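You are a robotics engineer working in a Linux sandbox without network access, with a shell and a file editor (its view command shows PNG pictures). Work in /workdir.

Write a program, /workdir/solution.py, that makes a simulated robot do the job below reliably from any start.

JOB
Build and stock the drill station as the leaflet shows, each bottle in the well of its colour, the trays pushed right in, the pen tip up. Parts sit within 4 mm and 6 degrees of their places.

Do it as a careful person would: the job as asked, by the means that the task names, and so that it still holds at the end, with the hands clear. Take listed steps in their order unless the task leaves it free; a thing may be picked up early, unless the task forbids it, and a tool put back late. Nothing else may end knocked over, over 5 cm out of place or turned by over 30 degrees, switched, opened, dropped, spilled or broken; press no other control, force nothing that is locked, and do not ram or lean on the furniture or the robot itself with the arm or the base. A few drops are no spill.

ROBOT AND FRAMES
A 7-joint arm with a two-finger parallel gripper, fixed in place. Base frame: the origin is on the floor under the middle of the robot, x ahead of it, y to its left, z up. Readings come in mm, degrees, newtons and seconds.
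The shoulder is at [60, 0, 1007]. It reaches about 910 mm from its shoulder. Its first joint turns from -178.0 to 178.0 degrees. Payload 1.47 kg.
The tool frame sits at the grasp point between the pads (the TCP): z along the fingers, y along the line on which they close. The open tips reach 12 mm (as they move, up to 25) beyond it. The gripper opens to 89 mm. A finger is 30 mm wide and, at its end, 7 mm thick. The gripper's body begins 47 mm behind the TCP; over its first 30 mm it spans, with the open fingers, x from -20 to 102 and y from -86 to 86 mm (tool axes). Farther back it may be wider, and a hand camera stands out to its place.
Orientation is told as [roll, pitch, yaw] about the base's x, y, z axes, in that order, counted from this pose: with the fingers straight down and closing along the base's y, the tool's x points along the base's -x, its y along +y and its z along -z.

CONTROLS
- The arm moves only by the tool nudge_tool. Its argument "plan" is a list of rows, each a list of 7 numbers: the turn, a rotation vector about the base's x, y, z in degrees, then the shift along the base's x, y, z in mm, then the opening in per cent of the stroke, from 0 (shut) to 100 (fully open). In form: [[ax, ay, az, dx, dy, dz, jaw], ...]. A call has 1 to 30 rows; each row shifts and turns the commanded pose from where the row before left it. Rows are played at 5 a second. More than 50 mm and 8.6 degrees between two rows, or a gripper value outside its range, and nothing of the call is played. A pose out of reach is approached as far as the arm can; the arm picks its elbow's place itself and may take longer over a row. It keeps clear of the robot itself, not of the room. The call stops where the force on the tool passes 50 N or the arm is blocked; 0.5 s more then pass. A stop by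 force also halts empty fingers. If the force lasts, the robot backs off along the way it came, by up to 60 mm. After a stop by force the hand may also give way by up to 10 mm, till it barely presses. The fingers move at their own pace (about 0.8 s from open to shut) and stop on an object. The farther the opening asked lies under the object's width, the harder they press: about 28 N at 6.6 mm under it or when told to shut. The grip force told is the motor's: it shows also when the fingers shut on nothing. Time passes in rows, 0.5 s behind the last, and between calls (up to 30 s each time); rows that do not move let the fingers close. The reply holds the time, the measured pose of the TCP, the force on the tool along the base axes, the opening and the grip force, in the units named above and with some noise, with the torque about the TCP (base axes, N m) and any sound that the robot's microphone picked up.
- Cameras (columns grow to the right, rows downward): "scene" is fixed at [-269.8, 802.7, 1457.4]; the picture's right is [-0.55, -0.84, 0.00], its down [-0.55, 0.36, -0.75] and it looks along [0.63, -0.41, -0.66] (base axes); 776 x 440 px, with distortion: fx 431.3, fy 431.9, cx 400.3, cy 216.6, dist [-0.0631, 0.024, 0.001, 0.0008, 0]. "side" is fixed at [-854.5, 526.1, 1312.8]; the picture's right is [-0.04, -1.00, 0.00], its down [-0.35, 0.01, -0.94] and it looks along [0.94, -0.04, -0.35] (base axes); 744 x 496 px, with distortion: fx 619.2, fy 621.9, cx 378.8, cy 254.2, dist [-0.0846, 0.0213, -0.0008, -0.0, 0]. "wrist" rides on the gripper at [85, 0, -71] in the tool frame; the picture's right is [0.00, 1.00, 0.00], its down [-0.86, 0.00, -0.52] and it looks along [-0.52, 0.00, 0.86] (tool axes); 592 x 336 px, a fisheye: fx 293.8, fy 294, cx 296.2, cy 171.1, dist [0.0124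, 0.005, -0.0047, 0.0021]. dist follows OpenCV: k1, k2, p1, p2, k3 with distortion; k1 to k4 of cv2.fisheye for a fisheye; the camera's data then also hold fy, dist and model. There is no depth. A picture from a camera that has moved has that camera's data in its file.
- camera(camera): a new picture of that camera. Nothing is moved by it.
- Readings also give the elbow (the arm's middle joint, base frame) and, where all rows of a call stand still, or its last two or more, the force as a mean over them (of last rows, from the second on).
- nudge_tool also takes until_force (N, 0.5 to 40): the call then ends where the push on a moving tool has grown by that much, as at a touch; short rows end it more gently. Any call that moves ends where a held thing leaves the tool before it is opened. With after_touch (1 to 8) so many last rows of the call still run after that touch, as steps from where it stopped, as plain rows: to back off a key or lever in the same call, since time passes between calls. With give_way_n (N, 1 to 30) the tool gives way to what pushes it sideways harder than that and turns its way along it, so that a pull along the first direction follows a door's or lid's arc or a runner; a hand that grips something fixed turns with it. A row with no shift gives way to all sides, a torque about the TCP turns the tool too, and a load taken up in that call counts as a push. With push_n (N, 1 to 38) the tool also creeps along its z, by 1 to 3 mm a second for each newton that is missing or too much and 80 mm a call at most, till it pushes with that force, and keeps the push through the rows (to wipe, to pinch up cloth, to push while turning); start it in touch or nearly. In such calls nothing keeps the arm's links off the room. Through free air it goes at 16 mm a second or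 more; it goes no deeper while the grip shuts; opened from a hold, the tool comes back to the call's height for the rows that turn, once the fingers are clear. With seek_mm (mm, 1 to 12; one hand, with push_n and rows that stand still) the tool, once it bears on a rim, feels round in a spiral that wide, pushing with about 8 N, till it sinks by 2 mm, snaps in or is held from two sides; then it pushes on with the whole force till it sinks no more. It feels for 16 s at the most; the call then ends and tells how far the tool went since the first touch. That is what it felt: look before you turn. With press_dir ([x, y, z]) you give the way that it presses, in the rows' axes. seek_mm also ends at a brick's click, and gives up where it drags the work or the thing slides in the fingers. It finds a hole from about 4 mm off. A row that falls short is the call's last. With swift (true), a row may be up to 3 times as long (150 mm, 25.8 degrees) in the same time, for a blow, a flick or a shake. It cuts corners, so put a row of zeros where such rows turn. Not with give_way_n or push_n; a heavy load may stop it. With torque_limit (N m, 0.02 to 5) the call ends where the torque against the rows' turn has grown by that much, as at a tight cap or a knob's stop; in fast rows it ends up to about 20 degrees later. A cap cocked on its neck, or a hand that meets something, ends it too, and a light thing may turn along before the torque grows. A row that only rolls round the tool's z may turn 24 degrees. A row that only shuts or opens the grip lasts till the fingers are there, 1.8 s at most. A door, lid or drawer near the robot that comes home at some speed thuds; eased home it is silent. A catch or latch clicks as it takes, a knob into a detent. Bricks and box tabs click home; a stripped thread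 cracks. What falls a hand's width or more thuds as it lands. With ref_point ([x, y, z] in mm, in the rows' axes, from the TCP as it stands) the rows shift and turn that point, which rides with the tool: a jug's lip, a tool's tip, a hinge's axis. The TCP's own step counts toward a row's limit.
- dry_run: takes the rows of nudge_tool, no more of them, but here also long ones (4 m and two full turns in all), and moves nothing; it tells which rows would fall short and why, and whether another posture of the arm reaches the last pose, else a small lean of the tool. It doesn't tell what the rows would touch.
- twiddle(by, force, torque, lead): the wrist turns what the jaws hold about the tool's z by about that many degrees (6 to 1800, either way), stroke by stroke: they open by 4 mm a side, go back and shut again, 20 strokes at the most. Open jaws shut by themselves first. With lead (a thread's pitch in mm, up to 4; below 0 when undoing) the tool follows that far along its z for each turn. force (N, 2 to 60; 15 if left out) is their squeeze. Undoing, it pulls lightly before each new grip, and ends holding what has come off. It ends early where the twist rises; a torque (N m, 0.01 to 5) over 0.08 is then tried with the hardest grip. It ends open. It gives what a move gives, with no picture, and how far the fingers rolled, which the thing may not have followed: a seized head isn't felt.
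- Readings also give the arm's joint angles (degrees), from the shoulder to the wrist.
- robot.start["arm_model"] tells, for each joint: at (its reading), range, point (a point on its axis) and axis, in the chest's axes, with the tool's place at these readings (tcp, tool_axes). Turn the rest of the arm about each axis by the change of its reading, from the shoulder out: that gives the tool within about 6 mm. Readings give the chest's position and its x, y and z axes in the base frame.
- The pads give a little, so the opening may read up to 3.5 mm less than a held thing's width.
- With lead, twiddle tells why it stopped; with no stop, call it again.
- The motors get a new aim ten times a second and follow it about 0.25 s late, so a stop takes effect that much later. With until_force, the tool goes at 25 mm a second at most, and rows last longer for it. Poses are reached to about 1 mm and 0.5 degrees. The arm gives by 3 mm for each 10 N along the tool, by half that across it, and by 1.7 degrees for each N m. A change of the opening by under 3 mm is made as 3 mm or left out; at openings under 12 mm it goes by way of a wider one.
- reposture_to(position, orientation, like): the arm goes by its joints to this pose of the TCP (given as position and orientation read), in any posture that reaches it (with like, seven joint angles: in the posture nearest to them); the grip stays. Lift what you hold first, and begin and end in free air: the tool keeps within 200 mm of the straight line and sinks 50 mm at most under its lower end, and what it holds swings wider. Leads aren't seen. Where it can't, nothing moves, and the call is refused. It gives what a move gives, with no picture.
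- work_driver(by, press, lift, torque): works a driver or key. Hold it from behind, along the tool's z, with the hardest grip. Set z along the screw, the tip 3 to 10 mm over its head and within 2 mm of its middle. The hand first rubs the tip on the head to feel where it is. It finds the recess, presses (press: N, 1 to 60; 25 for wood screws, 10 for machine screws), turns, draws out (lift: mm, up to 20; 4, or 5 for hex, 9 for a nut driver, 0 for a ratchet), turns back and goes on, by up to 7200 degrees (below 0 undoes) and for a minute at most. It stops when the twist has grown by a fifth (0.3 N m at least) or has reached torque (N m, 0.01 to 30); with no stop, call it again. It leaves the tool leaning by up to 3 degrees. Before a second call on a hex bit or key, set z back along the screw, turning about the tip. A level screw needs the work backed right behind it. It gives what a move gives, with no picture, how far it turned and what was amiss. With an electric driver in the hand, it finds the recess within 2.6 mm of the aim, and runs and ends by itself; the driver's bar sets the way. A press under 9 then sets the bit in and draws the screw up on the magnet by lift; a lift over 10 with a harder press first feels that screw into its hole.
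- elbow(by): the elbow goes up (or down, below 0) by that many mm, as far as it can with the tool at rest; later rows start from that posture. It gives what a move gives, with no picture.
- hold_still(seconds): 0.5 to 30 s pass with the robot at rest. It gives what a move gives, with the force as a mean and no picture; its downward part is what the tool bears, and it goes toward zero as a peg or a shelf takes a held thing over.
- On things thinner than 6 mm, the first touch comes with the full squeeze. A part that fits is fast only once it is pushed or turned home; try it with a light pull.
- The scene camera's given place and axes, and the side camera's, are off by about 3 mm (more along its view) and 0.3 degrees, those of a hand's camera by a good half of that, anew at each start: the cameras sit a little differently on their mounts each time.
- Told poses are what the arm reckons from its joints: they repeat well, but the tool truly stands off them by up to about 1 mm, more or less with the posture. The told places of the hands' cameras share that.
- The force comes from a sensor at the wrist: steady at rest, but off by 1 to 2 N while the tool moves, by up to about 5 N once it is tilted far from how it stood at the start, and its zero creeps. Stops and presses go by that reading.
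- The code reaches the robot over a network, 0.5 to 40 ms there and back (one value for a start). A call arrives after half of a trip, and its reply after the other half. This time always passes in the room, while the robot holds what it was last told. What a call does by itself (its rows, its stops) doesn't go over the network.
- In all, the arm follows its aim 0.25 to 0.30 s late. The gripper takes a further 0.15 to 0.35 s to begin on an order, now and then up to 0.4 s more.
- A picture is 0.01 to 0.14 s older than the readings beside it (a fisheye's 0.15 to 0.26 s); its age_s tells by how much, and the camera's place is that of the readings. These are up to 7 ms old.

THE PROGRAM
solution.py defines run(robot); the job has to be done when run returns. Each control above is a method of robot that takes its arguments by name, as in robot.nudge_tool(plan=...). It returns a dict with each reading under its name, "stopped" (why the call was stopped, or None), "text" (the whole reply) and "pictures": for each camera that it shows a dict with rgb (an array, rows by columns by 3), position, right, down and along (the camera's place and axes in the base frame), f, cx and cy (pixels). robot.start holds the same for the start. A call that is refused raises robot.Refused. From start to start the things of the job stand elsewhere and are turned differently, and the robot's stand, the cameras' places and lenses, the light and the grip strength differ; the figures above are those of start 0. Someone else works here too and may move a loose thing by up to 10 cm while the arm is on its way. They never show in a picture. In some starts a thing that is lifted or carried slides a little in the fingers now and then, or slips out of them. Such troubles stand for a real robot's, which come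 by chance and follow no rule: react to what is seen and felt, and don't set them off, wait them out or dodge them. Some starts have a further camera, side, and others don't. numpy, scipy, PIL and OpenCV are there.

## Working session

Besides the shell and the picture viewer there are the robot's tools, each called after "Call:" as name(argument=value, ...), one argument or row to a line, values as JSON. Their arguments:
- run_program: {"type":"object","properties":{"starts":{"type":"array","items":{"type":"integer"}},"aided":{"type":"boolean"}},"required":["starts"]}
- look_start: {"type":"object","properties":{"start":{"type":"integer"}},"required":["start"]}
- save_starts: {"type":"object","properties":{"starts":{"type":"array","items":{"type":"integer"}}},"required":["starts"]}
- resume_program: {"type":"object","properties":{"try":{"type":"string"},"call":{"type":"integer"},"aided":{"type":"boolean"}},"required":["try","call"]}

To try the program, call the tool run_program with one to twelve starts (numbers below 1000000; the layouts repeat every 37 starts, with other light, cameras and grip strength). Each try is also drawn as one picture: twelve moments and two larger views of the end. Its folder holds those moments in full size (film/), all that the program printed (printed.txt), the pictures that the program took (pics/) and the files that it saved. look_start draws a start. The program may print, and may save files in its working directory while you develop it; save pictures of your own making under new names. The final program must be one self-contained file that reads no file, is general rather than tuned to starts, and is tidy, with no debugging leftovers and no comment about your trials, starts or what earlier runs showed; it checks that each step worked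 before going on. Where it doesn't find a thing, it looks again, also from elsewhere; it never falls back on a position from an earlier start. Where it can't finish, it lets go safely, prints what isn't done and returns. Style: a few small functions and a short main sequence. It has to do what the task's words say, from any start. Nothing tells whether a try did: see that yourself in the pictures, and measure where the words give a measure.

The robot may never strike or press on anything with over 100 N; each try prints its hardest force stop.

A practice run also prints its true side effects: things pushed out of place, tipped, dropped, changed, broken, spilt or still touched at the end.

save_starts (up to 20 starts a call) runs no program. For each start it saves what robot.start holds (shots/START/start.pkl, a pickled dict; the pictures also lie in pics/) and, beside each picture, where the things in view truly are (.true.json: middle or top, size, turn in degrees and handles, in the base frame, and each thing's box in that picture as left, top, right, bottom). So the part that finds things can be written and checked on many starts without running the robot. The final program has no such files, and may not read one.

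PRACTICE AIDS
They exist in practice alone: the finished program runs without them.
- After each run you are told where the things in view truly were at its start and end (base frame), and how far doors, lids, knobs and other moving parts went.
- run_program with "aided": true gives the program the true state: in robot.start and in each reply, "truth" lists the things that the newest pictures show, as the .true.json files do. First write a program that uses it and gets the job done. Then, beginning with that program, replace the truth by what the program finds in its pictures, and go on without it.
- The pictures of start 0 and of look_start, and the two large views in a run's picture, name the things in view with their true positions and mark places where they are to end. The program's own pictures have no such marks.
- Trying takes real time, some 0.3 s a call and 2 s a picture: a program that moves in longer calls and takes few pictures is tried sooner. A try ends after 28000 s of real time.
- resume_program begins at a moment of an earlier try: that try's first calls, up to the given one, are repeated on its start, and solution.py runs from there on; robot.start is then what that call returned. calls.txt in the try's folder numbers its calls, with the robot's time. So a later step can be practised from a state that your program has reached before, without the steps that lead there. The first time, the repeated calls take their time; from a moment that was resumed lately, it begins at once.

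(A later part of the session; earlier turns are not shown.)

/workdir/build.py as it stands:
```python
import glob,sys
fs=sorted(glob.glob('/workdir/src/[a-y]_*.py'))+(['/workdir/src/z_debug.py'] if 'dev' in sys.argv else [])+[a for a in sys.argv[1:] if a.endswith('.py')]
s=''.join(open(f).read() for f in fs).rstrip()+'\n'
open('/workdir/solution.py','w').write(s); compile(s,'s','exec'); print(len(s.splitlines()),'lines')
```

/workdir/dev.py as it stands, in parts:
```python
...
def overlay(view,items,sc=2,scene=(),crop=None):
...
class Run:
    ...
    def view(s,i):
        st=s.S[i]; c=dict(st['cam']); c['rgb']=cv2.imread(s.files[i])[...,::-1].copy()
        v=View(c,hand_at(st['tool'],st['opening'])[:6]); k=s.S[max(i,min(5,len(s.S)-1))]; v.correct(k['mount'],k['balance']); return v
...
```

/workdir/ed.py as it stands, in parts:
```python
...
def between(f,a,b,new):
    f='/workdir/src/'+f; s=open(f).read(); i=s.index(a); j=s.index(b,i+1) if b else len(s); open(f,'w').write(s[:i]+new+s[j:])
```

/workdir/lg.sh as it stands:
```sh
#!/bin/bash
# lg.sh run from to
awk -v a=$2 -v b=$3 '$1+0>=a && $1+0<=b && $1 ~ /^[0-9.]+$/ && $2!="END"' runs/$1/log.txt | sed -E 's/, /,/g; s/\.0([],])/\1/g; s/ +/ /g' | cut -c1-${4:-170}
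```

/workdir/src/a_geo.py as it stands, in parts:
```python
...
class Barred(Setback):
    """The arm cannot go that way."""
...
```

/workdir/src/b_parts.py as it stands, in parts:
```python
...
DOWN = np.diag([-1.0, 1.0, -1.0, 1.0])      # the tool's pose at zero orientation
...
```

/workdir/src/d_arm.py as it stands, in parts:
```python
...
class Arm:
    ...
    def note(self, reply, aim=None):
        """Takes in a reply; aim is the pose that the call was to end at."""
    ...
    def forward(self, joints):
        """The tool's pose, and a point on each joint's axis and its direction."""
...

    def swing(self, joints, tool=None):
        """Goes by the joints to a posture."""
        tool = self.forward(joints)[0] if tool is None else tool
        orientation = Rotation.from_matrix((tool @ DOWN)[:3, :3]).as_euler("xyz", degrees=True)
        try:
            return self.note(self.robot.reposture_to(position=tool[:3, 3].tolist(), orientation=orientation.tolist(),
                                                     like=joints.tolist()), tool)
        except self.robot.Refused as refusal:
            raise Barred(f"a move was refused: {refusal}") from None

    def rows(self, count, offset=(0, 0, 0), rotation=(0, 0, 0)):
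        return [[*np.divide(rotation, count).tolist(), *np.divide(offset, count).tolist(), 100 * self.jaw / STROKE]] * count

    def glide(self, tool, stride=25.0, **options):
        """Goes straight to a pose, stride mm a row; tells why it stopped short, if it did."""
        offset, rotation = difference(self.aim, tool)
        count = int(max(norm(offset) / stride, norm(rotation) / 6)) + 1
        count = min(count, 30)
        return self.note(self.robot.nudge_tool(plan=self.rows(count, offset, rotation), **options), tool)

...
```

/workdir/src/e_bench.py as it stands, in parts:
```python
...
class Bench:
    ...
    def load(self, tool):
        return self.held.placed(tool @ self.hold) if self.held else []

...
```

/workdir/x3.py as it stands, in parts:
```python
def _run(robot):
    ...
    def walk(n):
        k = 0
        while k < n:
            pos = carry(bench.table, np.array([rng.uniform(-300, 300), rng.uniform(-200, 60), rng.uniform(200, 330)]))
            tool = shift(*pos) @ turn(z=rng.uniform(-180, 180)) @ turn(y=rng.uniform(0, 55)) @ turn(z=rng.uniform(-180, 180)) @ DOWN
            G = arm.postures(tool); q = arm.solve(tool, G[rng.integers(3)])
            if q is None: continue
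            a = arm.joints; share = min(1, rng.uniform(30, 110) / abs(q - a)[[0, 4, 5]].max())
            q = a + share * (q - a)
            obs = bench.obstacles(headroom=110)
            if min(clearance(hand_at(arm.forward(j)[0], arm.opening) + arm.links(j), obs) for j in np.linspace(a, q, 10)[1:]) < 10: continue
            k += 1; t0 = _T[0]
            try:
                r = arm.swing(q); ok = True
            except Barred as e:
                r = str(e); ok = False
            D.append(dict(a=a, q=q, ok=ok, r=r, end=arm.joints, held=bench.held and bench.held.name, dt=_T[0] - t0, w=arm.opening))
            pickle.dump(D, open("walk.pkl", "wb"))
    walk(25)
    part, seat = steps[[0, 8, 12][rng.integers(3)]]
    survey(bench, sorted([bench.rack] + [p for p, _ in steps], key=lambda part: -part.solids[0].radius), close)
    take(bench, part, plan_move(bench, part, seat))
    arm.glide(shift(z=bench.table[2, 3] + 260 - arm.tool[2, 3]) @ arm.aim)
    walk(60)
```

```bash
cd /workdir; python - <<'EOF'
from ed import *
between('src/d_arm.py','    def swing(self','    def rows(self','''    def swing(self, joints, tool=None, halvings=4):
        """Goes by the joints to a posture. A step that the robot refuses is made in halves, a short one straight."""
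        tool = self.forward(joints)[0] if tool is None else tool
        orientation = Rotation.from_matrix((tool @ DOWN)[:3, :3]).as_euler("xyz", degrees=True)
        try:
            return self.note(self.robot.reposture_to(position=tool[:3, 3].tolist(), orientation=orientation.tolist(),
                                                     like=joints.tolist()), tool)
        except self.robot.Refused:
            if abs(joints - self.joints).max() < 12:
                return self.glide(tool)
            if not halvings:
                raise Barred("the robot finds no way to a posture") from None
            return self.swing((self.joints + joints) / 2, None, halvings - 1) or self.swing(joints, tool, halvings - 1)

''')
EOF
cat ed.py; sed -n '/def swing/,/def rows/p' src/d_arm.py
python - <<'EOF'
s=open('/workdir/x3.py').read()
s=s.replace("    walk(25)\n","").replace("walk(60)","walk(40)")
s=s.replace("            k += 1;","            if abs(q - a)[5] < 40 and rng.random() < .8: continue\n            k += 1;")
s=s.replace("    D = []","""    D = []
    rp = robot.reposture_to; C = []
    class P:
        Refused = robot.Refused; start = robot.start; camera = staticmethod(robot.camera)
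        def nudge_tool(self, **k): C.append(('n', arm.joints, None)); return robot.nudge_tool(**k)
        def reposture_to(self, **k):
            try: r = rp(**k)
            except robot.Refused: C.append(('x', arm.joints, np.array(k['like']))); raise
            C.append(('o', arm.joints, np.array(k['like']))); return r
    arm.robot = P()""")
s=s.replace("t0 = _T[0]","t0 = _T[0]; C.clear()").replace("w=arm.opening))","w=arm.opening, C=list(C)))")
open('/workdir/x3.py','w').write(s)
EOF
python build.py dev x3.py
```

```text
def sub(f,a,b,n=1):
    f='/workdir/src/'+f; s=open(f).read(); assert s.count(a)==n,(f,a,s.count(a)); open(f,'w').write(s.replace(a,b))
def between(f,a,b,new):
    f='/workdir/src/'+f; s=open(f).read(); i=s.index(a); j=s.index(b,i+1) if b else len(s); open(f,'w').write(s[:i]+new+s[j:])
    def swing(self, joints, tool=None):
        """Goes by the joints to a posture."""
        tool = self.forward(joints)[0] if tool is None else tool
        orientation = Rotation.from_matrix((tool @ DOWN)[:3, :3]).as_euler("xyz", degrees=True)
        try:
            return self.note(self.robot.reposture_to(position=tool[:3, 3].tolist(), orientation=orientation.tolist(),
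                                                     like=joints.tolist()), tool)
        except self.robot.Refused as refusal:
            raise Barred(f"a move was refused: {refusal}") from None

    def rows(self, count, offset=(0, 0, 0), rotation=(0, 0, 0)):
1389 linesTraceback (most recent call last):
  File "<stdin>", line 2, in <module>
  File "/workdir/ed.py", line 4, in between
    f='/workdir/src/'+f; s=open(f).read(); i=s.index(a); j=s.index(b,i+1) if b else len(s); open(f,'w').write(s[:i]+new+s[j:])
                           ~~~~^^^
FileNotFoundError: [Errno 2] No such file or directory: '/workdir/src/src/d_arm.py'
```

Call:
run_program(
  starts=[0,1,26],
  aided=true,
)

```text
start 0: the program ran to its end; ended at 162 s after 71 calls; force stops 0; side effects: station tray blue is still touched; picture: runs/019_start0/film.png
truly, at the start (base frame, mm): station base middle [447.0, 462.0, 751.0], turned -40.0 degrees; railed tower side middle [642.0, 334.0, 806.0], turned -45.0 degrees; railed tower side middle [684.0, 291.0, 806.0], turned -45.0 degrees; tower back middle [732.0, 244.0, 801.0], turned -45.0 degrees; tower roof middle [503.0, 152.0, 756.0], turned -132.0 degrees; blue tower tray middle [301.0, 622.0, 752.0], turned -51.0 degrees; pink tower tray middle [125.0, 593.0, 752.0], turned -51.0 degrees; yellow tower tray middle [308.0, 731.0, 752.0], turned -50.0 degrees; teal tower tray middle [180.0, 524.0, 752.0], turned -51.0 degrees; red drill bottle middle [92.0, 666.0, 771.0], turned 132.0 degrees; orange drill bottle middle [652.0, 91.0, 771.0], turned -45.0 degrees; yellow drill bottle middle [213.0, 766.0, 771.0], turned -51.0 degrees; green drill bottle middle [608.0, 134.0, 771.0], turned -45.0 degrees; teal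 drill bottle middle [49.0, 635.0, 771.0], turned -51.0 degrees; blue drill bottle middle [783.0, 134.0, 754.0], turned 52.0 degrees; purple drill bottle middle [654.0, 180.0, 771.0], turned -45.0 degrees
truly, at the end (base frame, mm): station base middle [447.0, 462.0, 751.0], turned -40.0 degrees; railed tower side middle [642.0, 334.0, 806.0], turned -45.0 degrees; railed tower side middle [684.0, 291.0, 806.0], turned -45.0 degrees; tower back middle [732.0, 244.0, 801.0], turned -45.0 degrees; tower roof middle [503.0, 152.0, 756.0], turned -132.0 degrees; blue tower tray middle [483.0, 419.0, 1032.0], turned 0.0 degrees; pink tower tray middle [125.0, 593.0, 752.0], turned -51.0 degrees; yellow tower tray middle [308.0, 731.0, 752.0], turned -50.0 degrees; teal tower tray middle [180.0, 524.0, 752.0], turned -51.0 degrees; red drill bottle middle [92.0, 666.0, 771.0], turned 132.0 degrees; orange drill bottle middle [652.0, 91.0, 771.0], turned -45.0 degrees; yellow drill bottle middle [213.0, 766.0, 771.0], turned -51.0 degrees; green drill bottle middle [608.0, 134.0, 771.0], turned -45.0 degrees; teal drill bottle middle [49.0, 635.0, 771.0], turned -51.0 degrees; blue drill bottle middle [783.0, 134.0, 754.0], turned 52.0 degrees; purple drill bottle middle [654.0, 180.0, 771.0], turned -45.0 degrees

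start 1: the program ran to its end; ended at 153 s after 73 calls; force stops 0; side effects: station bottle red is still touched; picture: runs/019_start1/film.png
truly, at the start (base frame, mm): station base middle [505.0, -13.0, 751.0], turned -91.0 degrees; railed tower side middle [590.0, -218.0, 806.0], turned -90.0 degrees; railed tower side middle [590.0, -278.0, 806.0], turned -90.0 degrees; tower back middle [590.0, -345.0, 801.0], turned -90.0 degrees; tower roof middle [455.0, -243.0, 756.0], turned -90.0 degrees; blue tower tray middle [602.0, 204.0, 752.0], turned -91.0 degrees; pink tower tray middle [449.0, 295.0, 752.0], turned -91.0 degrees; yellow tower tray middle [604.0, 292.0, 752.0], turned -91.0 degrees; teal tower tray middle [447.0, 207.0, 752.0], turned -91.0 degrees; red drill bottle middle [501.0, 408.0, 771.0], turned 168.0 degrees; orange drill bottle middle [417.0, -352.0, 771.0], turned 81.0 degrees; yellow drill bottle middle [642.0, 410.0, 771.0], turned 26.0 degrees; green drill bottle middle [375.0, -304.0, 771.0], turned 87.0 degrees; teal drill bottle middle [422.0, 404.0, 771.0], turned 138.0 degrees; blue drill bottle middle [496.0, -455.0, 754.0], turned -173.0 degrees; purple drill bottle middle [515.0, -330.0, 771.0], turned -70.0 degrees
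truly, at the end (base frame, mm): station base middle [505.0, -13.0, 751.0], turned -91.0 degrees; railed tower side middle [590.0, -218.0, 806.0], turned -90.0 degrees; railed tower side middle [590.0, -278.0, 806.0], turned -90.0 degrees; tower back middle [590.0, -345.0, 801.0], turned -90.0 degrees; tower roof middle [455.0, -243.0, 756.0], turned -90.0 degrees; blue tower tray middle [602.0, 204.0, 752.0], turned -91.0 degrees; pink tower tray middle [449.0, 295.0, 752.0], turned -91.0 degrees; yellow tower tray middle [604.0, 292.0, 752.0], turned -91.0 degrees; teal tower tray middle [447.0, 207.0, 752.0], turned -91.0 degrees; red drill bottle middle [541.0, 124.0, 940.0], turned 83.0 degrees; orange drill bottle middle [417.0, -352.0, 771.0], turned 81.0 degrees; yellow drill bottle middle [642.0, 410.0, 771.0], turned 26.0 degrees; green drill bottle middle [375.0, -304.0, 771.0], turned 87.0 degrees; teal drill bottle middle [422.0, 404.0, 771.0], turned 138.0 degrees; blue drill bottle middle [496.0, -455.0, 754.0], turned -173.0 degrees; purple drill bottle middle [515.0, -330.0, 771.0], turned -70.0 degrees

start 26: the program ran to its end; ended at 80 s after 29 calls; force stops 0; side effects: none; picture: runs/019_start26/film.png
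truly, at the start (base frame, mm): station base middle [455.0, 2.0, 751.0], turned -88.0 degrees; railed tower side middle [540.0, -218.0, 806.0], turned -90.0 degrees; railed tower side middle [540.0, -278.0, 806.0], turned -90.0 degrees; tower back middle [540.0, -345.0, 801.0], turned -90.0 degrees; tower roof middle [405.0, -243.0, 756.0], turned -90.0 degrees; blue tower tray middle [529.0, 220.0, 752.0], turned 87.0 degrees; pink tower tray middle [358.0, 306.0, 752.0], turned -85.0 degrees; yellow tower tray middle [513.0, 320.0, 752.0], turned -85.0 degrees; teal tower tray middle [366.0, 218.0, 752.0], turned -85.0 degrees; red drill bottle middle [388.0, 415.0, 771.0], turned 83.0 degrees; orange drill bottle middle [370.0, -364.0, 771.0], turned -79.0 degrees; yellow drill bottle middle [546.0, 423.0, 771.0], turned 153.0 degrees; green drill bottle middle [320.0, -307.0, 771.0], turned 11.0 degrees; teal drill bottle middle [318.0, 383.0, 771.0], turned -85.0 degrees; blue drill bottle middle [478.0, -457.0, 754.0], turned 3.0 degrees; purple drill bottle middle [473.0, -341.0, 771.0], turned -61.0 degrees
truly, at the end (base frame, mm): station base middle [455.0, 2.0, 751.0], turned -88.0 degrees; railed tower side middle [540.0, -218.0, 806.0], turned -90.0 degrees; railed tower side middle [540.0, -278.0, 806.0], turned -90.0 degrees; tower back middle [540.0, -345.0, 801.0], turned -90.0 degrees; tower roof middle [405.0, -243.0, 756.0], turned -90.0 degrees; blue tower tray middle [529.0, 220.0, 752.0], turned 87.0 degrees; pink tower tray middle [358.0, 306.0, 752.0], turned -85.0 degrees; yellow tower tray middle [513.0, 320.0, 752.0], turned -85.0 degrees; teal tower tray middle [366.0, 218.0, 752.0], turned -85.0 degrees; red drill bottle middle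 [364.0, 362.0, 771.0], turned 87.0 degrees; orange drill bottle middle [370.0, -364.0, 771.0], turned -79.0 degrees; yellow drill bottle middle [546.0, 423.0, 771.0], turned 153.0 degrees; green drill bottle middle [320.0, -307.0, 771.0], turned 11.0 degrees; teal drill bottle middle [318.0, 383.0, 771.0], turned -85.0 degrees; blue drill bottle middle [478.0, -457.0, 754.0], turned 3.0 degrees; purple drill bottle middle [473.0, -341.0, 771.0], turned -61.0 degrees
Traceback (most recent call last):
  File "solution.py", line 1341, in run
    _run(robot)
    ~~~~^^^^^^^
  File "solution.py", line 1387, in _run
    take(bench, part, plan_move(bench, part, seat))
    ~~~~^^^^^^^^^^^^^^^^^^^^^^^^^^^^^^^^^^^^^^^^^^^
  File "solution.py", line 1072, in take
    raise Setback(f"the {part.name} is not where it was")
<run_path>.Setback: the red bottle is not where it was
```

```bash
cd /workdir; python - <<'EOF'
from ed import *
between('d_arm.py','    def swing(self','    def rows(self','''    def swing(self, joints, tool=None, halvings=4):
        """Goes by the joints to a posture. A step that the robot refuses is made in halves, a short one straight."""
        tool = self.forward(joints)[0] if tool is None else tool
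        orientation = Rotation.from_matrix((tool @ DOWN)[:3, :3]).as_euler("xyz", degrees=True)
        try:
            return self.note(self.robot.reposture_to(position=tool[:3, 3].tolist(), orientation=orientation.tolist(),
                                                     like=joints.tolist()), tool)
        except self.robot.Refused:
            if abs(joints - self.joints).max() < 12:
                return self.glide(tool)
            if not halvings:
                raise Barred("the robot finds no way to a posture") from None
            return self.swing((self.joints + joints) / 2, None, halvings - 1) or self.swing(joints, tool, halvings - 1)

''')
EOF
python build.py dev x3.py; grep -c halvings solution.py
```

```text
1393 lines
3
```

Call:
run_program(
  starts=[0,1,5],
  aided=true,
)

```text
start 0: the program ran to its end; ended at 234 s after 138 calls; force stops 0; side effects: station side0 is still touched; picture: runs/020_start0/film.png
truly, at the start (base frame, mm): station base middle [447.0, 462.0, 751.0], turned -40.0 degrees; railed tower side middle [642.0, 334.0, 806.0], turned -45.0 degrees; railed tower side middle [684.0, 291.0, 806.0], turned -45.0 degrees; tower back middle [732.0, 244.0, 801.0], turned -45.0 degrees; tower roof middle [503.0, 152.0, 756.0], turned -132.0 degrees; blue tower tray middle [301.0, 622.0, 752.0], turned -51.0 degrees; pink tower tray middle [125.0, 593.0, 752.0], turned -51.0 degrees; yellow tower tray middle [308.0, 731.0, 752.0], turned -50.0 degrees; teal tower tray middle [180.0, 524.0, 752.0], turned -51.0 degrees; red drill bottle middle [92.0, 666.0, 771.0], turned 132.0 degrees; orange drill bottle middle [652.0, 91.0, 771.0], turned -45.0 degrees; yellow drill bottle middle [213.0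, 766.0, 771.0], turned -51.0 degrees; green drill bottle middle [608.0, 134.0, 771.0], turned -45.0 degrees; teal drill bottle middle [49.0, 635.0, 771.0], turned -51.0 degrees; blue drill bottle middle [783.0, 134.0, 754.0], turned 52.0 degrees; purple drill bottle middle [654.0, 180.0, 771.0], turned -45.0 degrees
truly, at the end (base frame, mm): station base middle [447.0, 462.0, 751.0], turned -40.0 degrees; railed tower side middle [564.0, 380.0, 930.0], turned -139.0 degrees; railed tower side middle [684.0, 291.0, 806.0], turned -45.0 degrees; tower back middle [732.0, 244.0, 801.0], turned -45.0 degrees; tower roof middle [503.0, 152.0, 756.0], turned -132.0 degrees; blue tower tray middle [301.0, 622.0, 752.0], turned -51.0 degrees; pink tower tray middle [125.0, 593.0, 752.0], turned -51.0 degrees; yellow tower tray middle [308.0, 731.0, 752.0], turned -50.0 degrees; teal tower tray middle [180.0, 524.0, 752.0], turned -51.0 degrees; red drill bottle middle [92.0, 666.0, 771.0], turned 132.0 degrees; orange drill bottle middle [652.0, 91.0, 771.0], turned -45.0 degrees; yellow drill bottle middle [213.0, 766.0, 771.0], turned -51.0 degrees; green drill bottle middle [608.0, 134.0, 771.0], turned -45.0 degrees; teal drill bottle middle [49.0, 635.0, 771.0], turned -51.0 degrees; blue drill bottle middle [783.0, 134.0, 754.0], turned 52.0 degrees; purple drill bottle middle [654.0, 180.0, 771.0], turned -45.0 degrees

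start 1: the program ran to its end; ended at 254 s after 160 calls; force stops 0; side effects: station bottle red is still touched; picture: runs/020_start1/film.png
truly, at the start (base frame, mm): station base middle [505.0, -13.0, 751.0], turned -91.0 degrees; railed tower side middle [590.0, -218.0, 806.0], turned -90.0 degrees; railed tower side middle [590.0, -278.0, 806.0], turned -90.0 degrees; tower back middle [590.0, -345.0, 801.0], turned -90.0 degrees; tower roof middle [455.0, -243.0, 756.0], turned -90.0 degrees; blue tower tray middle [602.0, 204.0, 752.0], turned -91.0 degrees; pink tower tray middle [449.0, 295.0, 752.0], turned -91.0 degrees; yellow tower tray middle [604.0, 292.0, 752.0], turned -91.0 degrees; teal tower tray middle [447.0, 207.0, 752.0], turned -91.0 degrees; red drill bottle middle [501.0, 408.0, 771.0], turned 168.0 degrees; orange drill bottle middle [417.0, -352.0, 771.0], turned 81.0 degrees; yellow drill bottle middle [642.0, 410.0, 771.0], turned 26.0 degrees; green drill bottle middle [375.0, -304.0, 771.0], turned 87.0 degrees; teal drill bottle middle [422.0, 404.0, 771.0], turned 138.0 degrees; blue drill bottle middle [496.0, -455.0, 754.0], turned -173.0 degrees; purple drill bottle middle [515.0, -330.0, 771.0], turned -70.0 degrees
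truly, at the end (base frame, mm): station base middle [505.0, -13.0, 751.0], turned -91.0 degrees; railed tower side middle [590.0, -218.0, 806.0], turned -90.0 degrees; railed tower side middle [590.0, -278.0, 806.0], turned -90.0 degrees; tower back middle [590.0, -345.0, 801.0], turned -90.0 degrees; tower roof middle [455.0, -243.0, 756.0], turned -90.0 degrees; blue tower tray middle [602.0, 204.0, 752.0], turned -91.0 degrees; pink tower tray middle [449.0, 295.0, 752.0], turned -91.0 degrees; yellow tower tray middle [604.0, 292.0, 752.0], turned -91.0 degrees; teal tower tray middle [447.0, 207.0, 752.0], turned -91.0 degrees; red drill bottle middle [542.0, 123.0, 939.0], turned 83.0 degrees; orange drill bottle middle [417.0, -352.0, 771.0], turned 81.0 degrees; yellow drill bottle middle [642.0, 410.0, 771.0], turned 26.0 degrees; green drill bottle middle [375.0, -304.0, 771.0], turned 87.0 degrees; teal drill bottle middle [422.0, 404.0, 771.0], turned 138.0 degrees; blue drill bottle middle [496.0, -455.0, 754.0], turned -173.0 degrees; purple drill bottle middle [515.0, -330.0, 771.0], turned -70.0 degrees

start 5: the program ran to its end; ended at 235 s after 146 calls; force stops 0; side effects: station side0 is still touched; picture: runs/020_start5/film.png
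truly, at the start (base frame, mm): station base middle [308.0, 447.0, 751.0], turned -46.0 degrees; railed tower side middle [505.0, 342.0, 806.0], turned -45.0 degrees; railed tower side middle [548.0, 300.0, 806.0], turned -45.0 degrees; tower back middle [595.0, 252.0, 801.0], turned -45.0 degrees; tower roof middle [357.0, 170.0, 756.0], turned -75.0 degrees; blue tower tray middle [185.0, 619.0, 752.0], turned -45.0 degrees; pink tower tray middle [13.0, 571.0, 752.0], turned -45.0 degrees; yellow tower tray middle [147.0, 745.0, 752.0], turned -133.0 degrees; teal tower tray middle [61.0, 465.0, 752.0], turned -86.0 degrees; red drill bottle middle [-98.0, 677.0, 754.0], turned -134.0 degrees; orange drill bottle middle [496.0, 36.0, 771.0], turned 65.0 degrees; yellow drill bottle middle [47.0, 756.0, 771.0], turned -62.0 degrees; green drill bottle middle [487.0, 154.0, 771.0], turned 22.0 degrees; teal drill bottle middle [-62.0, 582.0, 771.0], turned 36.0 degrees; blue drill bottle middle [565.0, 165.0, 771.0], turned 166.0 degrees; purple drill bottle middle [518.0, 189.0, 771.0], turned -45.0 degrees
truly, at the end (base frame, mm): station base middle [308.0, 447.0, 751.0], turned -46.0 degrees; railed tower side middle [164.0, 682.0, 947.0], turned 109.0 degrees; railed tower side middle [551.0, 296.0, 806.0], turned -45.0 degrees; tower back middle [595.0, 252.0, 801.0], turned -45.0 degrees; tower roof middle [357.0, 170.0, 756.0], turned -75.0 degrees; blue tower tray middle [185.0, 619.0, 752.0], turned -45.0 degrees; pink tower tray middle [13.0, 571.0, 752.0], turned -45.0 degrees; yellow tower tray middle [147.0, 745.0, 752.0], turned -133.0 degrees; teal tower tray middle [61.0, 465.0, 752.0], turned -86.0 degrees; red drill bottle middle [-98.0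, 677.0, 754.0], turned -134.0 degrees; orange drill bottle middle [496.0, 36.0, 771.0], turned 65.0 degrees; yellow drill bottle middle [47.0, 756.0, 771.0], turned -62.0 degrees; green drill bottle middle [487.0, 155.0, 771.0], turned 22.0 degrees; teal drill bottle middle [-62.0, 582.0, 771.0], turned 36.0 degrees; blue drill bottle middle [565.0, 165.0, 771.0], turned 166.0 degrees; purple drill bottle middle [518.0, 189.0, 771.0], turned -45.0 degrees
```

```bash
cd /workdir; python - <<'EOF'
import glob,pickle,numpy as np
for d in sorted(glob.glob('runs/020_*')):
    D=pickle.load(open(d+'/walk.pkl','rb')); print(d,len(D))
    for e in D:
        c=''.join(x[0] for x in e['C'])
        if c!='o': print(c,e['ok'],e['r'],'%.0f'%e['dt'],e['a'].round().astype(int),e['q'].round().astype(int),'off %.0f'%abs(e['end']-e['q']).max())
EOF
```

```text
runs/020_start0 40
xxooo True None 5 [110  29 -63 111 135  -8 145] [ 60  29 -24  81  43  56  50] off 3
xoo True None 3 [  58  -19   -2  146   35   36 -118] [ 37   3  31 119  84  -7 -80] off 11
xxxoooo True None 7 [ 48   3  20 118  86  -7 -82] [52 44  0 55 -5 96 89] off 0
xoo True None 4 [52 44  0 55 -6 96 89] [ 50  31  -6  78 -67  49 -11] off 0
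xoxoo True None 5 [ 50  31  -6  78 -67  50 -11] [  59   35   -1   77 -128  -48  -82] off 3
xxooo True None 5 [  57   34    2   77 -129  -47  -82] [  68   17   -1   90  -38   51 -105] off 1
xoxxooo True None 6 [  69   17   -2   91  -38   51 -105] [ 105   52  -76   94 -117  -30 -136] off 1
xxooo True None 5 [ 105   51  -75   95 -118  -28 -136] [  50   39  -11   61  -28   65 -106] off 1
xoo True None 5 [  46   39    5   66    1   42 -112] [50 41 -1 58 -4 82 52] off 2
xoxoo True None 4 [51 41 -3 58 -3 82 51] [ 75  43 -52  74 -89 -12  94] off 2
xxooo True None 5 [ 74  42 -50  74 -91 -11  95] [ 71  31 -17  81 -31  63 -42] off 3
xoxoo True None 5 [  7  47  52  71   5  68 -48] [ 14  38  46  81  88 -16  36] off 4
xxxoooo True None 6 [ 14  37  45  82  85 -15  40] [ 32  25  13  91  46  66 -90] off 1
xxooo True None 5 [14 23 29 90 89 26 10] [ 22  31  67  81 150 -81 -68] off 1
xoxoo True None 4 [ 22  32  68  81 149 -81 -68] [ 19  11  48  97  84 -10  34] off 5
xxooo True None 4 [ 20  11  47  96  88 -10  29] [ 49  12   8  99   4  37 -29] off 2
xoo True None 3 [  11   37   19   64  -11   80 -147] [  43   37  -23   74  -78    6 -139] off 3
xoo True None 6 [  41   37  -21   74  -79    7 -139] [ 77  39 -59  82  -2  55  50] off 0
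runs/020_start1 40
xoxoxoo True None 7 [ 41  26   3  77  -2  78 -32] [  74  -24  -31  112   87  -21 -109] off 6
xxxoooo True None 7 [  68  -22  -27  112   86  -18 -107] [-16  11  -2  95   3  88 -82] off 1
xoo True None 3 [  16   44    2   53    4  130 -108] [   7   46   22   57   59   51 -111] off 1
xoxoo True None 4 [   6   46   23   57   58   51 -111] [-17   7  -2 111 129 -14 -62] off 4
xxooo True None 5 [-21   7   2 111 127 -14 -61] [ 16   3   2 106  30  60 -96] off 5
xoo True None 6 [ 45  37 -46  83 -82  22 -29] [-32 -51  -8 161  23  32 109] off 0
xxooo True None 6 [ -1 -25  12 151 -16  -2 -73] [  42   32  -68  103 -117  -47    2] off 1
xxooxoo True None 5 [  42   31  -68  103 -118  -46    3] [  0   3 -29 123 -35  19  -6] off 7
xoxoo True None 5 [  6   3 -35 123 -35  19  -6] [ 49 -17 -48 124  62 -27  38] off 4
xxooo True None 4 [ 45 -16 -45 124  62 -26  40] [ -6   7 -12  91  15  71  30] off 1
xxooo True None 4 [ 52  33 -53 101 -61  12  24] [ 110   75 -130  130 -146  -66   29] off 1
xoxoo True None 4 [ 109   76 -130  131 -145  -66   28] [ 63  37 -92 132 -72  -6 -56] off 3
xoxxooxoo True None 7 [ -15  -20  -32  130   -3   62 -134] [  -6   11  -25   96 -106  -31 -125] off 3
xoo True None 9 [ -10   11  -22   96 -109  -31 -123] [  41   51 -100  110 -116  -72  159] off 0
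xoxoo True None 5 [  40   51 -100  110 -116  -72  159] [ 12  31 -54 102 -60  10  34] off 0
xxooo True None 5 [ 12  31 -54 102 -60   9  34] [  29   42  -67   94 -118  -38  -80] off 2
xxoxooxoo True None 7 [  29   41  -66   93 -120  -37  -79] [ -7  14 -30 109 -43  23  31] off 0
xoo True None 5 [ -6  14 -30 109 -43  23  31] [ -54   22    0   78   32  110 -128] off 1
xoo True None 2 [-28  17  -3  94  75  33 -14] [-32  31  28  91 101  -5   3] off 3
xoo True None 5 [-30  31  26  91 102  -4   4] [ -6  29 -12  92   2 -32 -36] off 0
xoo True None 6 [ -6  29 -13  92   2 -32 -35] [ -31  -12   34  115  -91  -50 -104] off 3
xoo True None 2 [ -28  -12   31  115  -91  -49 -105] [ -24   -5   21  111  -50   -4 -111] off 5
runs/020_start5 40
xoxoo True None 4 [ 52   9  -4  95   4  83 146] [ -4  26  69 102 101  -2 128] off 2
xxooo True None 9 [ -4  25  68 102 103  -1 127] [ 46 -13  -2 135  42  36 -97] off 0
xoo True None 3 [  38   -5   -3  122  -38  -10 -120] [ 70  22 -42 114 -86 -36 -71] off 4
xxooo True None 5 [ 67  21 -38 114 -87 -35 -71] [ 42  -3  -7 116 -14  50 -50] off 9
xxooo True None 5 [ 55  -7  -4 121  64   3  44] [ 91 -16  -9 138 143 -32 100] off 1
xxooxoo True None 5 [ 91 -16  -9 138 142 -32 100] [ 71   1  -5 112  80  34  18] off 4
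xxoxooo True None 6 [ 75   2  -9 112  80  34  18] [ 94  18  -4  93 149 -72 139] off 1
xxooo True None 5 [104  20 -20  91 115 -27 142] [ 92  20  -8 107   9   8  74] off 1
xoo True None 4 [ 91  24   0  80  18  49 -11] [32 28 53 98 88 -4  7] off 1
xxooo True None 4 [32 28 52 98 89 -4  6] [ 34  -6  13 119   6  62  36] off 1
xoxoxoo True None 5 [ 33  -6  14 119   6  62  36] [  5  32  60 100  93 -23  78] off 2
xxooo True None 5 [  6  31  58 101  92 -22  80] [ 19  24  24  90  42  46 -30] off 1
xoo True None 4 [ 68  38   0  59 -18 113  33] [ 88  27 -21  96  69  10 109] off 2
xxooo True None 4 [ 87  26 -19  96  67  10 111] [ 36   4  10 102 145 -62 144] off 2
xxooo True None 6 [ 34  18   0  88 113  -3 144] [34 28 26 85 48 53  9] off 1
xoo True None 3 [33 28 26 85 47 53  9] [ 8 32 57 92 92 -1 28] off 2
xxooo True None 6 [ 9 31 56 92 94 -1 26] [  -1   44   67   78  128  -75 -157] off 1
xoxoo True None 4 [  39   22   23   96    8   11 -103] [  83   27  -34   94  -70  -29 -117] off 1
xxxoooo True None 7 [  82   27  -33   94  -71  -29 -116] [  23  -30   -4  144   24   58 -137] off 1
```

```bash
cd /workdir; grep -n "PLAN\|SETBACK\|ONWARD" runs/017_start7/log.txt | head -24 | cut -c1-150; ./lg.sh 017_start7 30 125 | grep -v search | head -70
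```

```text
45:  34.4 PLAN red bottle  lean 0/0 cost 0.6 w 28.6 [95.0, 36.0, -0.0, 79.0, 0.0, 65.0, 25.0] [68.0, 23.0, 0.0, 99.0, 0.0, 58.0, 26.0]
61:  84.1 SETBACK the red bottle has shifted in the fingers
63:  87.0 ONWARD final [-121.0, 2.0, -16.0] lean 0
70:  89.2 SETBACK the red bottle has shifted in the fingers
72:  91.3 ONWARD final [-121.0, 2.0, -16.0] lean 35
85: 107.9 SETBACK the red bottle does not go in
87: 110.5 ONWARD PARK [-379.9, -134.0, -16.3] lean 35
92: 113.0 SETBACK the red bottle has shifted in the fingers
94: 115.8 ONWARD PARK [-380.7, -132.8, -16.3] lean 36
108: 133.0 PLAN red bottle  lean 49/45 cost 16.4 w 28.6 [62.0, 30.0, 35.0, 131.0, 12.0, -25.0, -28.0] [88.0, 40.0, -4.0, 80.0, -36.0, 86.0, -51.0]
132: 157.2 SETBACK the red bottle has shifted in the fingers
134: 159.8 ONWARD final [-121.0, 2.0, -16.0] lean 45
152: 188.8 SETBACK the red bottle does not go in
154: 191.7 ONWARD final [-121.0, 2.0, -16.0] lean 45
166: 220.0 SETBACK the red bottle does not go in
168: 223.1 ONWARD PARK [-406.6, -113.3, -2.7] lean 49
191: 246.5 PLAN red bottle  lean 48/45 cost 13.9 w 28.6 [57.0, 32.0, 41.0, 131.0, 16.0, -24.0, -34.0] [87.0, 40.0, -5.0, 80.0, -36.0, 85.0, -51.0]
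214: 270.6 SETBACK the red bottle has shifted in the fingers
 31.3 swing [417.1,-59.8,221.5] err [0,0.1,-0.2] [-0.1,-0,0.2] F [0.2,0.2,0] w 88.9 J[19,4,-10,112,2,54,36] dJ 11 
 34.4 swing [262.9,-2,206.7] err [0.6,-0.3,-0.1] [0.1,-0.1,-0.2] F [0.2,-0.3,-0.3] w 88.9 J[28,-5,-1,131,-2,28,-13] dJ 1 
 34.4 fit grounded rack pic 8 score 0.56 d [0.6,0.2,0] [0,-0,0.1]
 34.4 fit grounded roof pic 8 score 0.77 d [0,-0,0] [0,-0,0]
 34.4 fit grounded blue tray pic 8 score 0.56 d [-0.5,0.1,0] [0,-0,-0.1]
 34.4 fit grounded pink tray pic 8 score 0.72 d [0.1,0.9,-0] [0,0,0]
 34.4 fit grounded yellow tray pic 8 score 0.69 d [-0.1,0.1,-0] [-0,-0,-0]
 34.4 fit grounded teal tray pic 8 score 0.53 d [1.2,1.5,-0] [0,0,-0.4]
 34.4 fit grounded red bottle pic 8 score 0.63 d [2.2,1.5,-0] [-0,0,-0.2]
 34.4 fit grounded yellow bottle pic 8 score 0.66 d [-0.9,-0.2,0] [0,0,-0.1]
 34.4 fit grounded green bottle pic 8 score 0.65 d [-0.1,0.1,-0] [0,0,-0.2]
 34.4 fit grounded teal bottle pic 8 score 0.59 d [1.5,1.6,-0] [-0,-0,-0.1]
 34.4 fit grounded purple bottle pic 8 score 0.66 d [0.5,-0.2,0] [0,-0,-0]
 34.4 fit grounded pink bottle pic 8 score 0.69 d [-0.1,-0.1,0] [0,0,0.1]
 34.4 fit grounded wax pot pic 8 score 0.64 d [-0.3,0.4,-0] [-0,-0,-0]
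 34.4 PLAN red bottle lean 0/0 cost 0.6 w 28.6 [95,36,-0,79,0,65,25] [68,23,0,99,0,58,26]
 66.2 grip 44.6 -> 44.7 0.1 F [0.1,-0.2,-0.3]
 68.5 swing [-379.3,-134.3,128.3] err [0.1,-0.4,-0.4] [0.1,-0.3,-0.1] F [0.2,0.4,0.2] w 44.7 J[94,36,2,79,-2,65,26] dJ 2 
 68.5 fit take red bottle pic 9 score 0.65 d [-0.5,-2,0] [0,-0,0.3]
 69.8 glide [-379.4,-136.7,128.4] err [0.5,-0.7,-0.3] [0.1,-0.2,0.2] F [-0.2,0.1,0] w 44.7 J-1,25 
 73.7 glide [-379.7,-135.8,76.4] err [0.3,0.2,-0.3] [0.1,-0.2,0.1] F [0,0.5,0.2] w 44.7 J-2,25 5 
 73.7 fit take red bottle pic 10 score 0.79 d [0.4,-0.7,-0.1] [0,0,0.1]
 75.0 glide [-378.9,-136.3,76.7] err [0.6,0.4,0] [0.2,-0.1,-0] F [0.2,0.3,0.2] w 44.7 J-2,25 
 77.4 glide [-379.3,-136.3,43.7] err [0.2,0.4,-0.9] [0.1,-0.2,-0] F [0.1,0.2,0.3] w 44.7 J-2,25 5 
 78.7 grip 0 -> 28.9 27.7 F [-0.1,0.5,0.1]
 80.7 glide [-379.1,-136.2,64.8] err [0.4,0.5,0.2] [-0.1,0,0.1] F [0,0.5,0.1] w 28.9 J-2,25 
 82.0 glide [-379,-136.5,128.4] err [0.5,0.2,-0.2] [-0.1,0,0.1] F [-0.2,0.6,-0.2] w 28.9 J-2,25 
 84.1 swing [-121.8,1.9,128.7] err [-0.8,-0.1,0] [-0,-0.1,-0.2] F [0.1,0,0] w 28.9 J[67,23,0,99,-0,58,27] dJ 1 
 84.1 fit tried red bottle pic 11 score 0.31 d [-0.8,-0.4,-0.2] [0.1,0,0]
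 84.1 fit tried red bottle pic 11 score 0.42 d [-0.5,-1.4,1.1] [-0.1,0,-0.1]
 84.1 fit track_base base pic 11 score 0.94 d [0.1,-0.1,0] [0,-0,-0]
 84.1 SETBACK the red bottle has shifted in the fingers
 87.0 glide [-120.9,2.1,167.2] err [0.2,-0,-0.8] [-0,-0.1,-0.2] F [0,0.4,0] w 28.9 J0,26 
 87.0 ONWARD final [-121,2,-16] lean 0
 89.2 swing [-122.7,6.6,133] err [0.3,0.2,-0.9] [0.1,0.1,0] F [-0.2,0.2,0.1] w 28.9 J[66,24,2,98,-1,58,-3] dJ 2 
 89.2 fit tried red bottle pic 12 score 0.49 d [-0.2,-0.6,0.8] [-0.3,-0.2,-0.1]
 89.2 fit tried red bottle pic 12 score 0.52 d [0.3,-0.6,1] [0.2,0.1,-0]
 89.2 fit tried red bottle pic 12 score 0.56 d [-1,0.2,-0.8] [0.5,0.3,-0]
 89.2 fit tried red bottle pic 12 score 0.73 d [-1.2,1.6,-2.3] [0.2,0.1,-0.1]
 89.2 fit track_base base pic 12 score 0.88 d [-0.8,-1.8,-0.1] [0,0,0.1]
 89.2 SETBACK the red bottle has shifted in the fingers
 91.3 glide [-121.5,8.1,167.9] err [0.7,-0.2,-1] [0.1,0.1,-0.1] F [-0.2,0.1,-0.3] w 28.9 J0,-3 
 91.3 ONWARD final [-121,2,-16] lean 35
 94.0 swing [-116.3,-5.1,130.8] err [-0.3,-0,-0.5] [-0.1,0,-0.1] F [-0.5,-1.1,-0.4] w 28.9 J[59,9,10,136,11,1,-14] dJ 4 
 94.0 fit tried red bottle pic 13 score 0.60 d [-0.1,0.2,0.3] [-0.2,-0.1,-0]
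 94.0 fit track_base base pic 13 score 0.82 d [1.2,-0.7,0.1] [0,-0,-0.1]
 95.3 glide [-116.2,-5.3,131] err [-0.4,0.1,-0.2] [-0.3,-0.1,0] F [-0.6,-0.7,-0.9] w 28.9 J11,-14 
 98.5 glide [-116.2,-5.3,70.8] err [-0.4,0.1,-0.2] [-0,-0,0.1] F [-0.2,-1.2,-1] w 28.9 J11,-16 6 
 98.5 fit tried red bottle pic 14 score 0.55 d [0.2,-0.8,0.7] [-0.2,-0.1,-0]
 98.5 fit tried red bottle pic 14 score 0.63 d [-0.9,0.7,-0.3] [-0.2,-0.1,0]
 98.5 fit track_base base pic 14 score 0.83 d [-0.1,-0.4,0.2] [0,-0,0]
 100.0 glide [-115.2,-4.6,67] err [0.7,0.2,0.8] [-0,0.1,-0.1] F [-0.6,-1.4,-0.6] w 28.9 J11,-16 
 105.0 glide [-115.7,-4.9,55.8] err [0.3,-0.1,12.6] [0.2,0.2,-0.1] F [-0.6,-1.3,0.4] w 28.9 J11,-16 5 STOP 15
 106.8 glide [-116,-4.8,55.9] err [-0.4,0,12.7] [0,-0.3,0] F [-0.8,-1.7,1] w 28.9 J11,-16 8 STOP 6
 107.9 glide [-115.9,-5.2,70] err [0.1,-0.3,-0.2] [0,0,0] F [-0.3,-1.1,-1] w 28.9 J12,-16 
 107.9 SETBACK the red bottle does not go in
 110.5 glide [-115.8,-5.2,168.2] err [0.2,-0.3,0] [-0,0.1,-0] F [-0.5,-1.3,-0.8] w 28.9 J10,-12 
 110.5 ONWARD PARK [-379.9,-134,-16.3] lean 35
 113.0 swing [-371.6,-136.5,130.5] err [0.5,0.9,0.6] [0.2,0,0.2] F [-1.2,-0.9,-0.4] w 28.9 J[87,19,9,122,11,4,-17] dJ 2 
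 113.0 fit tried red bottle pic 15 score 0.55 d [-1,0.3,0.4] [0.1,0.2,-0]
 113.0 fit tried red bottle pic 15 score 0.66 d [0.6,-0.1,-0.3] [-0.2,-0.5,0]
 113.0 fit track_base base pic 15 score 0.74 d [0.7,-0.9,-0] [0,-0,0]
 113.0 SETBACK the red bottle has shifted in the fingers
 115.8 glide [-373.1,-136.3,166.9] err [-0.1,-0,-0.5] [0.2,0,0.2] F [-0.7,-1,-0.2] w 28.9 J9,-14 
 115.8 ONWARD PARK [-380.7,-132.8,-16.3] lean 36
 117.2 swing [-371.8,-137.4,122.6] err [-0.3,-1,-0.5] [0,-0.2,0.1] F [-0.8,-1,-0.5] w 28.9 J[87,20,9,123,10,3,-16] dJ 3 
 117.2 fit tried red bottle pic 16 score 0.70 d [0.3,-0.5,-0.2] [0,0,0]
 117.2 fit track_base base pic 16 score 0.76 d [0.5,-0.1,0] [0,-0,-0.2]
 118.5 glide [-372.1,-135.9,122.9] err [-0.3,-0,-0.2] [0,-0.2,0.3] F [-0.8,-0.8,-0.3] w 28.9 J10,-16 
 122.2 glide [-371.9,-136.2,47.5] err [-0.2,-0.3,0.2] [0.1,-0.2,0.3] F [-0.7,-0.8,-0.2] w 28.9 J9,-17 6 
```

```bash
cd /workdir; cat util.py | head -40; python - <<'EOF'
from dev import *
R=Run('017_start7')
ims=[]
for i in (10,11,12,13):
    v=R.view(i); ims.append(cv2.resize(v.lens['rgb'],None,fx=2,fy=2,interpolation=cv2.INTER_CUBIC)[250:672,340:840])
for i in (10,11,12,13):
    st=R.S[i]; f=[x for x in st['fits'] if 'red' in x[0]][-1]
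    ims.append(overlay(R.view(i),[(R.parts[f[0]],f[2])],2)[250:672,340:840])
cv2.imwrite('v/a.png',np.vstack([np.hstack(ims[:4]),np.hstack(ims[4:])])[...,::-1])
print(R.S[11]['balance'])
EOF
```

```text
import pickle, json, numpy as np, cv2
def load(s): return pickle.load(open(f'/workdir/shots/{s}/start.pkl','rb'))
def truth(s):
    import glob
    T={}
    for f in sorted(glob.glob(f'/workdir/shots/{s}/pics/*.true.json')):
        seen={}
        for t in json.load(open(f))['things']:
            T[(t['name'],tuple(t['centre']))]=t
    return list(T.values())
def save(name,rgb,scale=1):
    if scale!=1: rgb=cv2.resize(rgb,None,fx=scale,fy=scale,interpolation=cv2.INTER_CUBIC)
    cv2.imwrite('/workdir/v/'+name+'.png',rgb[...,::-1])
def project(c,P):
    P=np.asarray(P,float); d=P-c['position']
    x,y,z=d@c['right'],d@c['down'],d@c['along']
    k=c['dist']
    if c['model']=='fisheye':
        r=np.hypot(x,y)+1e-9; t=np.arctan2(r,z); t2=t*t
        s=t*(1+t2*(k[0]+t2*(k[1]+t2*(k[2]+t2*k[3]))))/r
        u,v=x*s,y*s
    else:
        x,y=x/z,y/z; r2=x*x+y*y; g=1+r2*(k[0]+r2*(k[1]+r2*k[4]))
        u=x*g+2*k[2]*x*y+k[3]*(r2+2*x*x); v=y*g+k[2]*(r2+2*y*y)+2*k[3]*x*y
    return np.stack([c['f']*u+c['cx'],c['fy']*v+c['cy']],-1)
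def rays(c,uv):
    uv=np.asarray(uv,float).reshape(-1,1,2)
    K=np.array([[c['f'],0,c['cx']],[0,c['fy'],c['cy']],[0,0,1]])
    if c['model']=='fisheye':
        x=(uv[:,0,0]-c['cx'])/c['f']; y=(uv[:,0,1]-c['cy'])/c['fy']; rd=np.hypot(x,y)+1e-12; t=rd.copy(); k=c['dist']
        for _ in range(8):
            t2=t*t; t=rd/(1+t2*(k[0]+t2*(k[1]+t2*(k[2]+t2*k[3]))))
        d=np.c_[x/rd*np.sin(t),y/rd*np.sin(t),np.cos(t)]
    else:
        n=cv2.undistortPoints(uv,K,np.array(c['dist'],float))[:,0]; d=np.c_[n,np.ones(len(n))]
    d=d@np.array([c['right'],c['down'],c['along']]); return d/np.linalg.norm(d,axis=1)[:,None]
def tri(obs):
    A=np.zeros((3,3));b=np.zeros(3)
    for c,uv in obs:
        d=rays(c,uv)[0]; M=np.eye(3)-np.outer(d,d); A+=M; b+=M@c['position']
[0.98454475 0.99166024 1.0247035 ]
```

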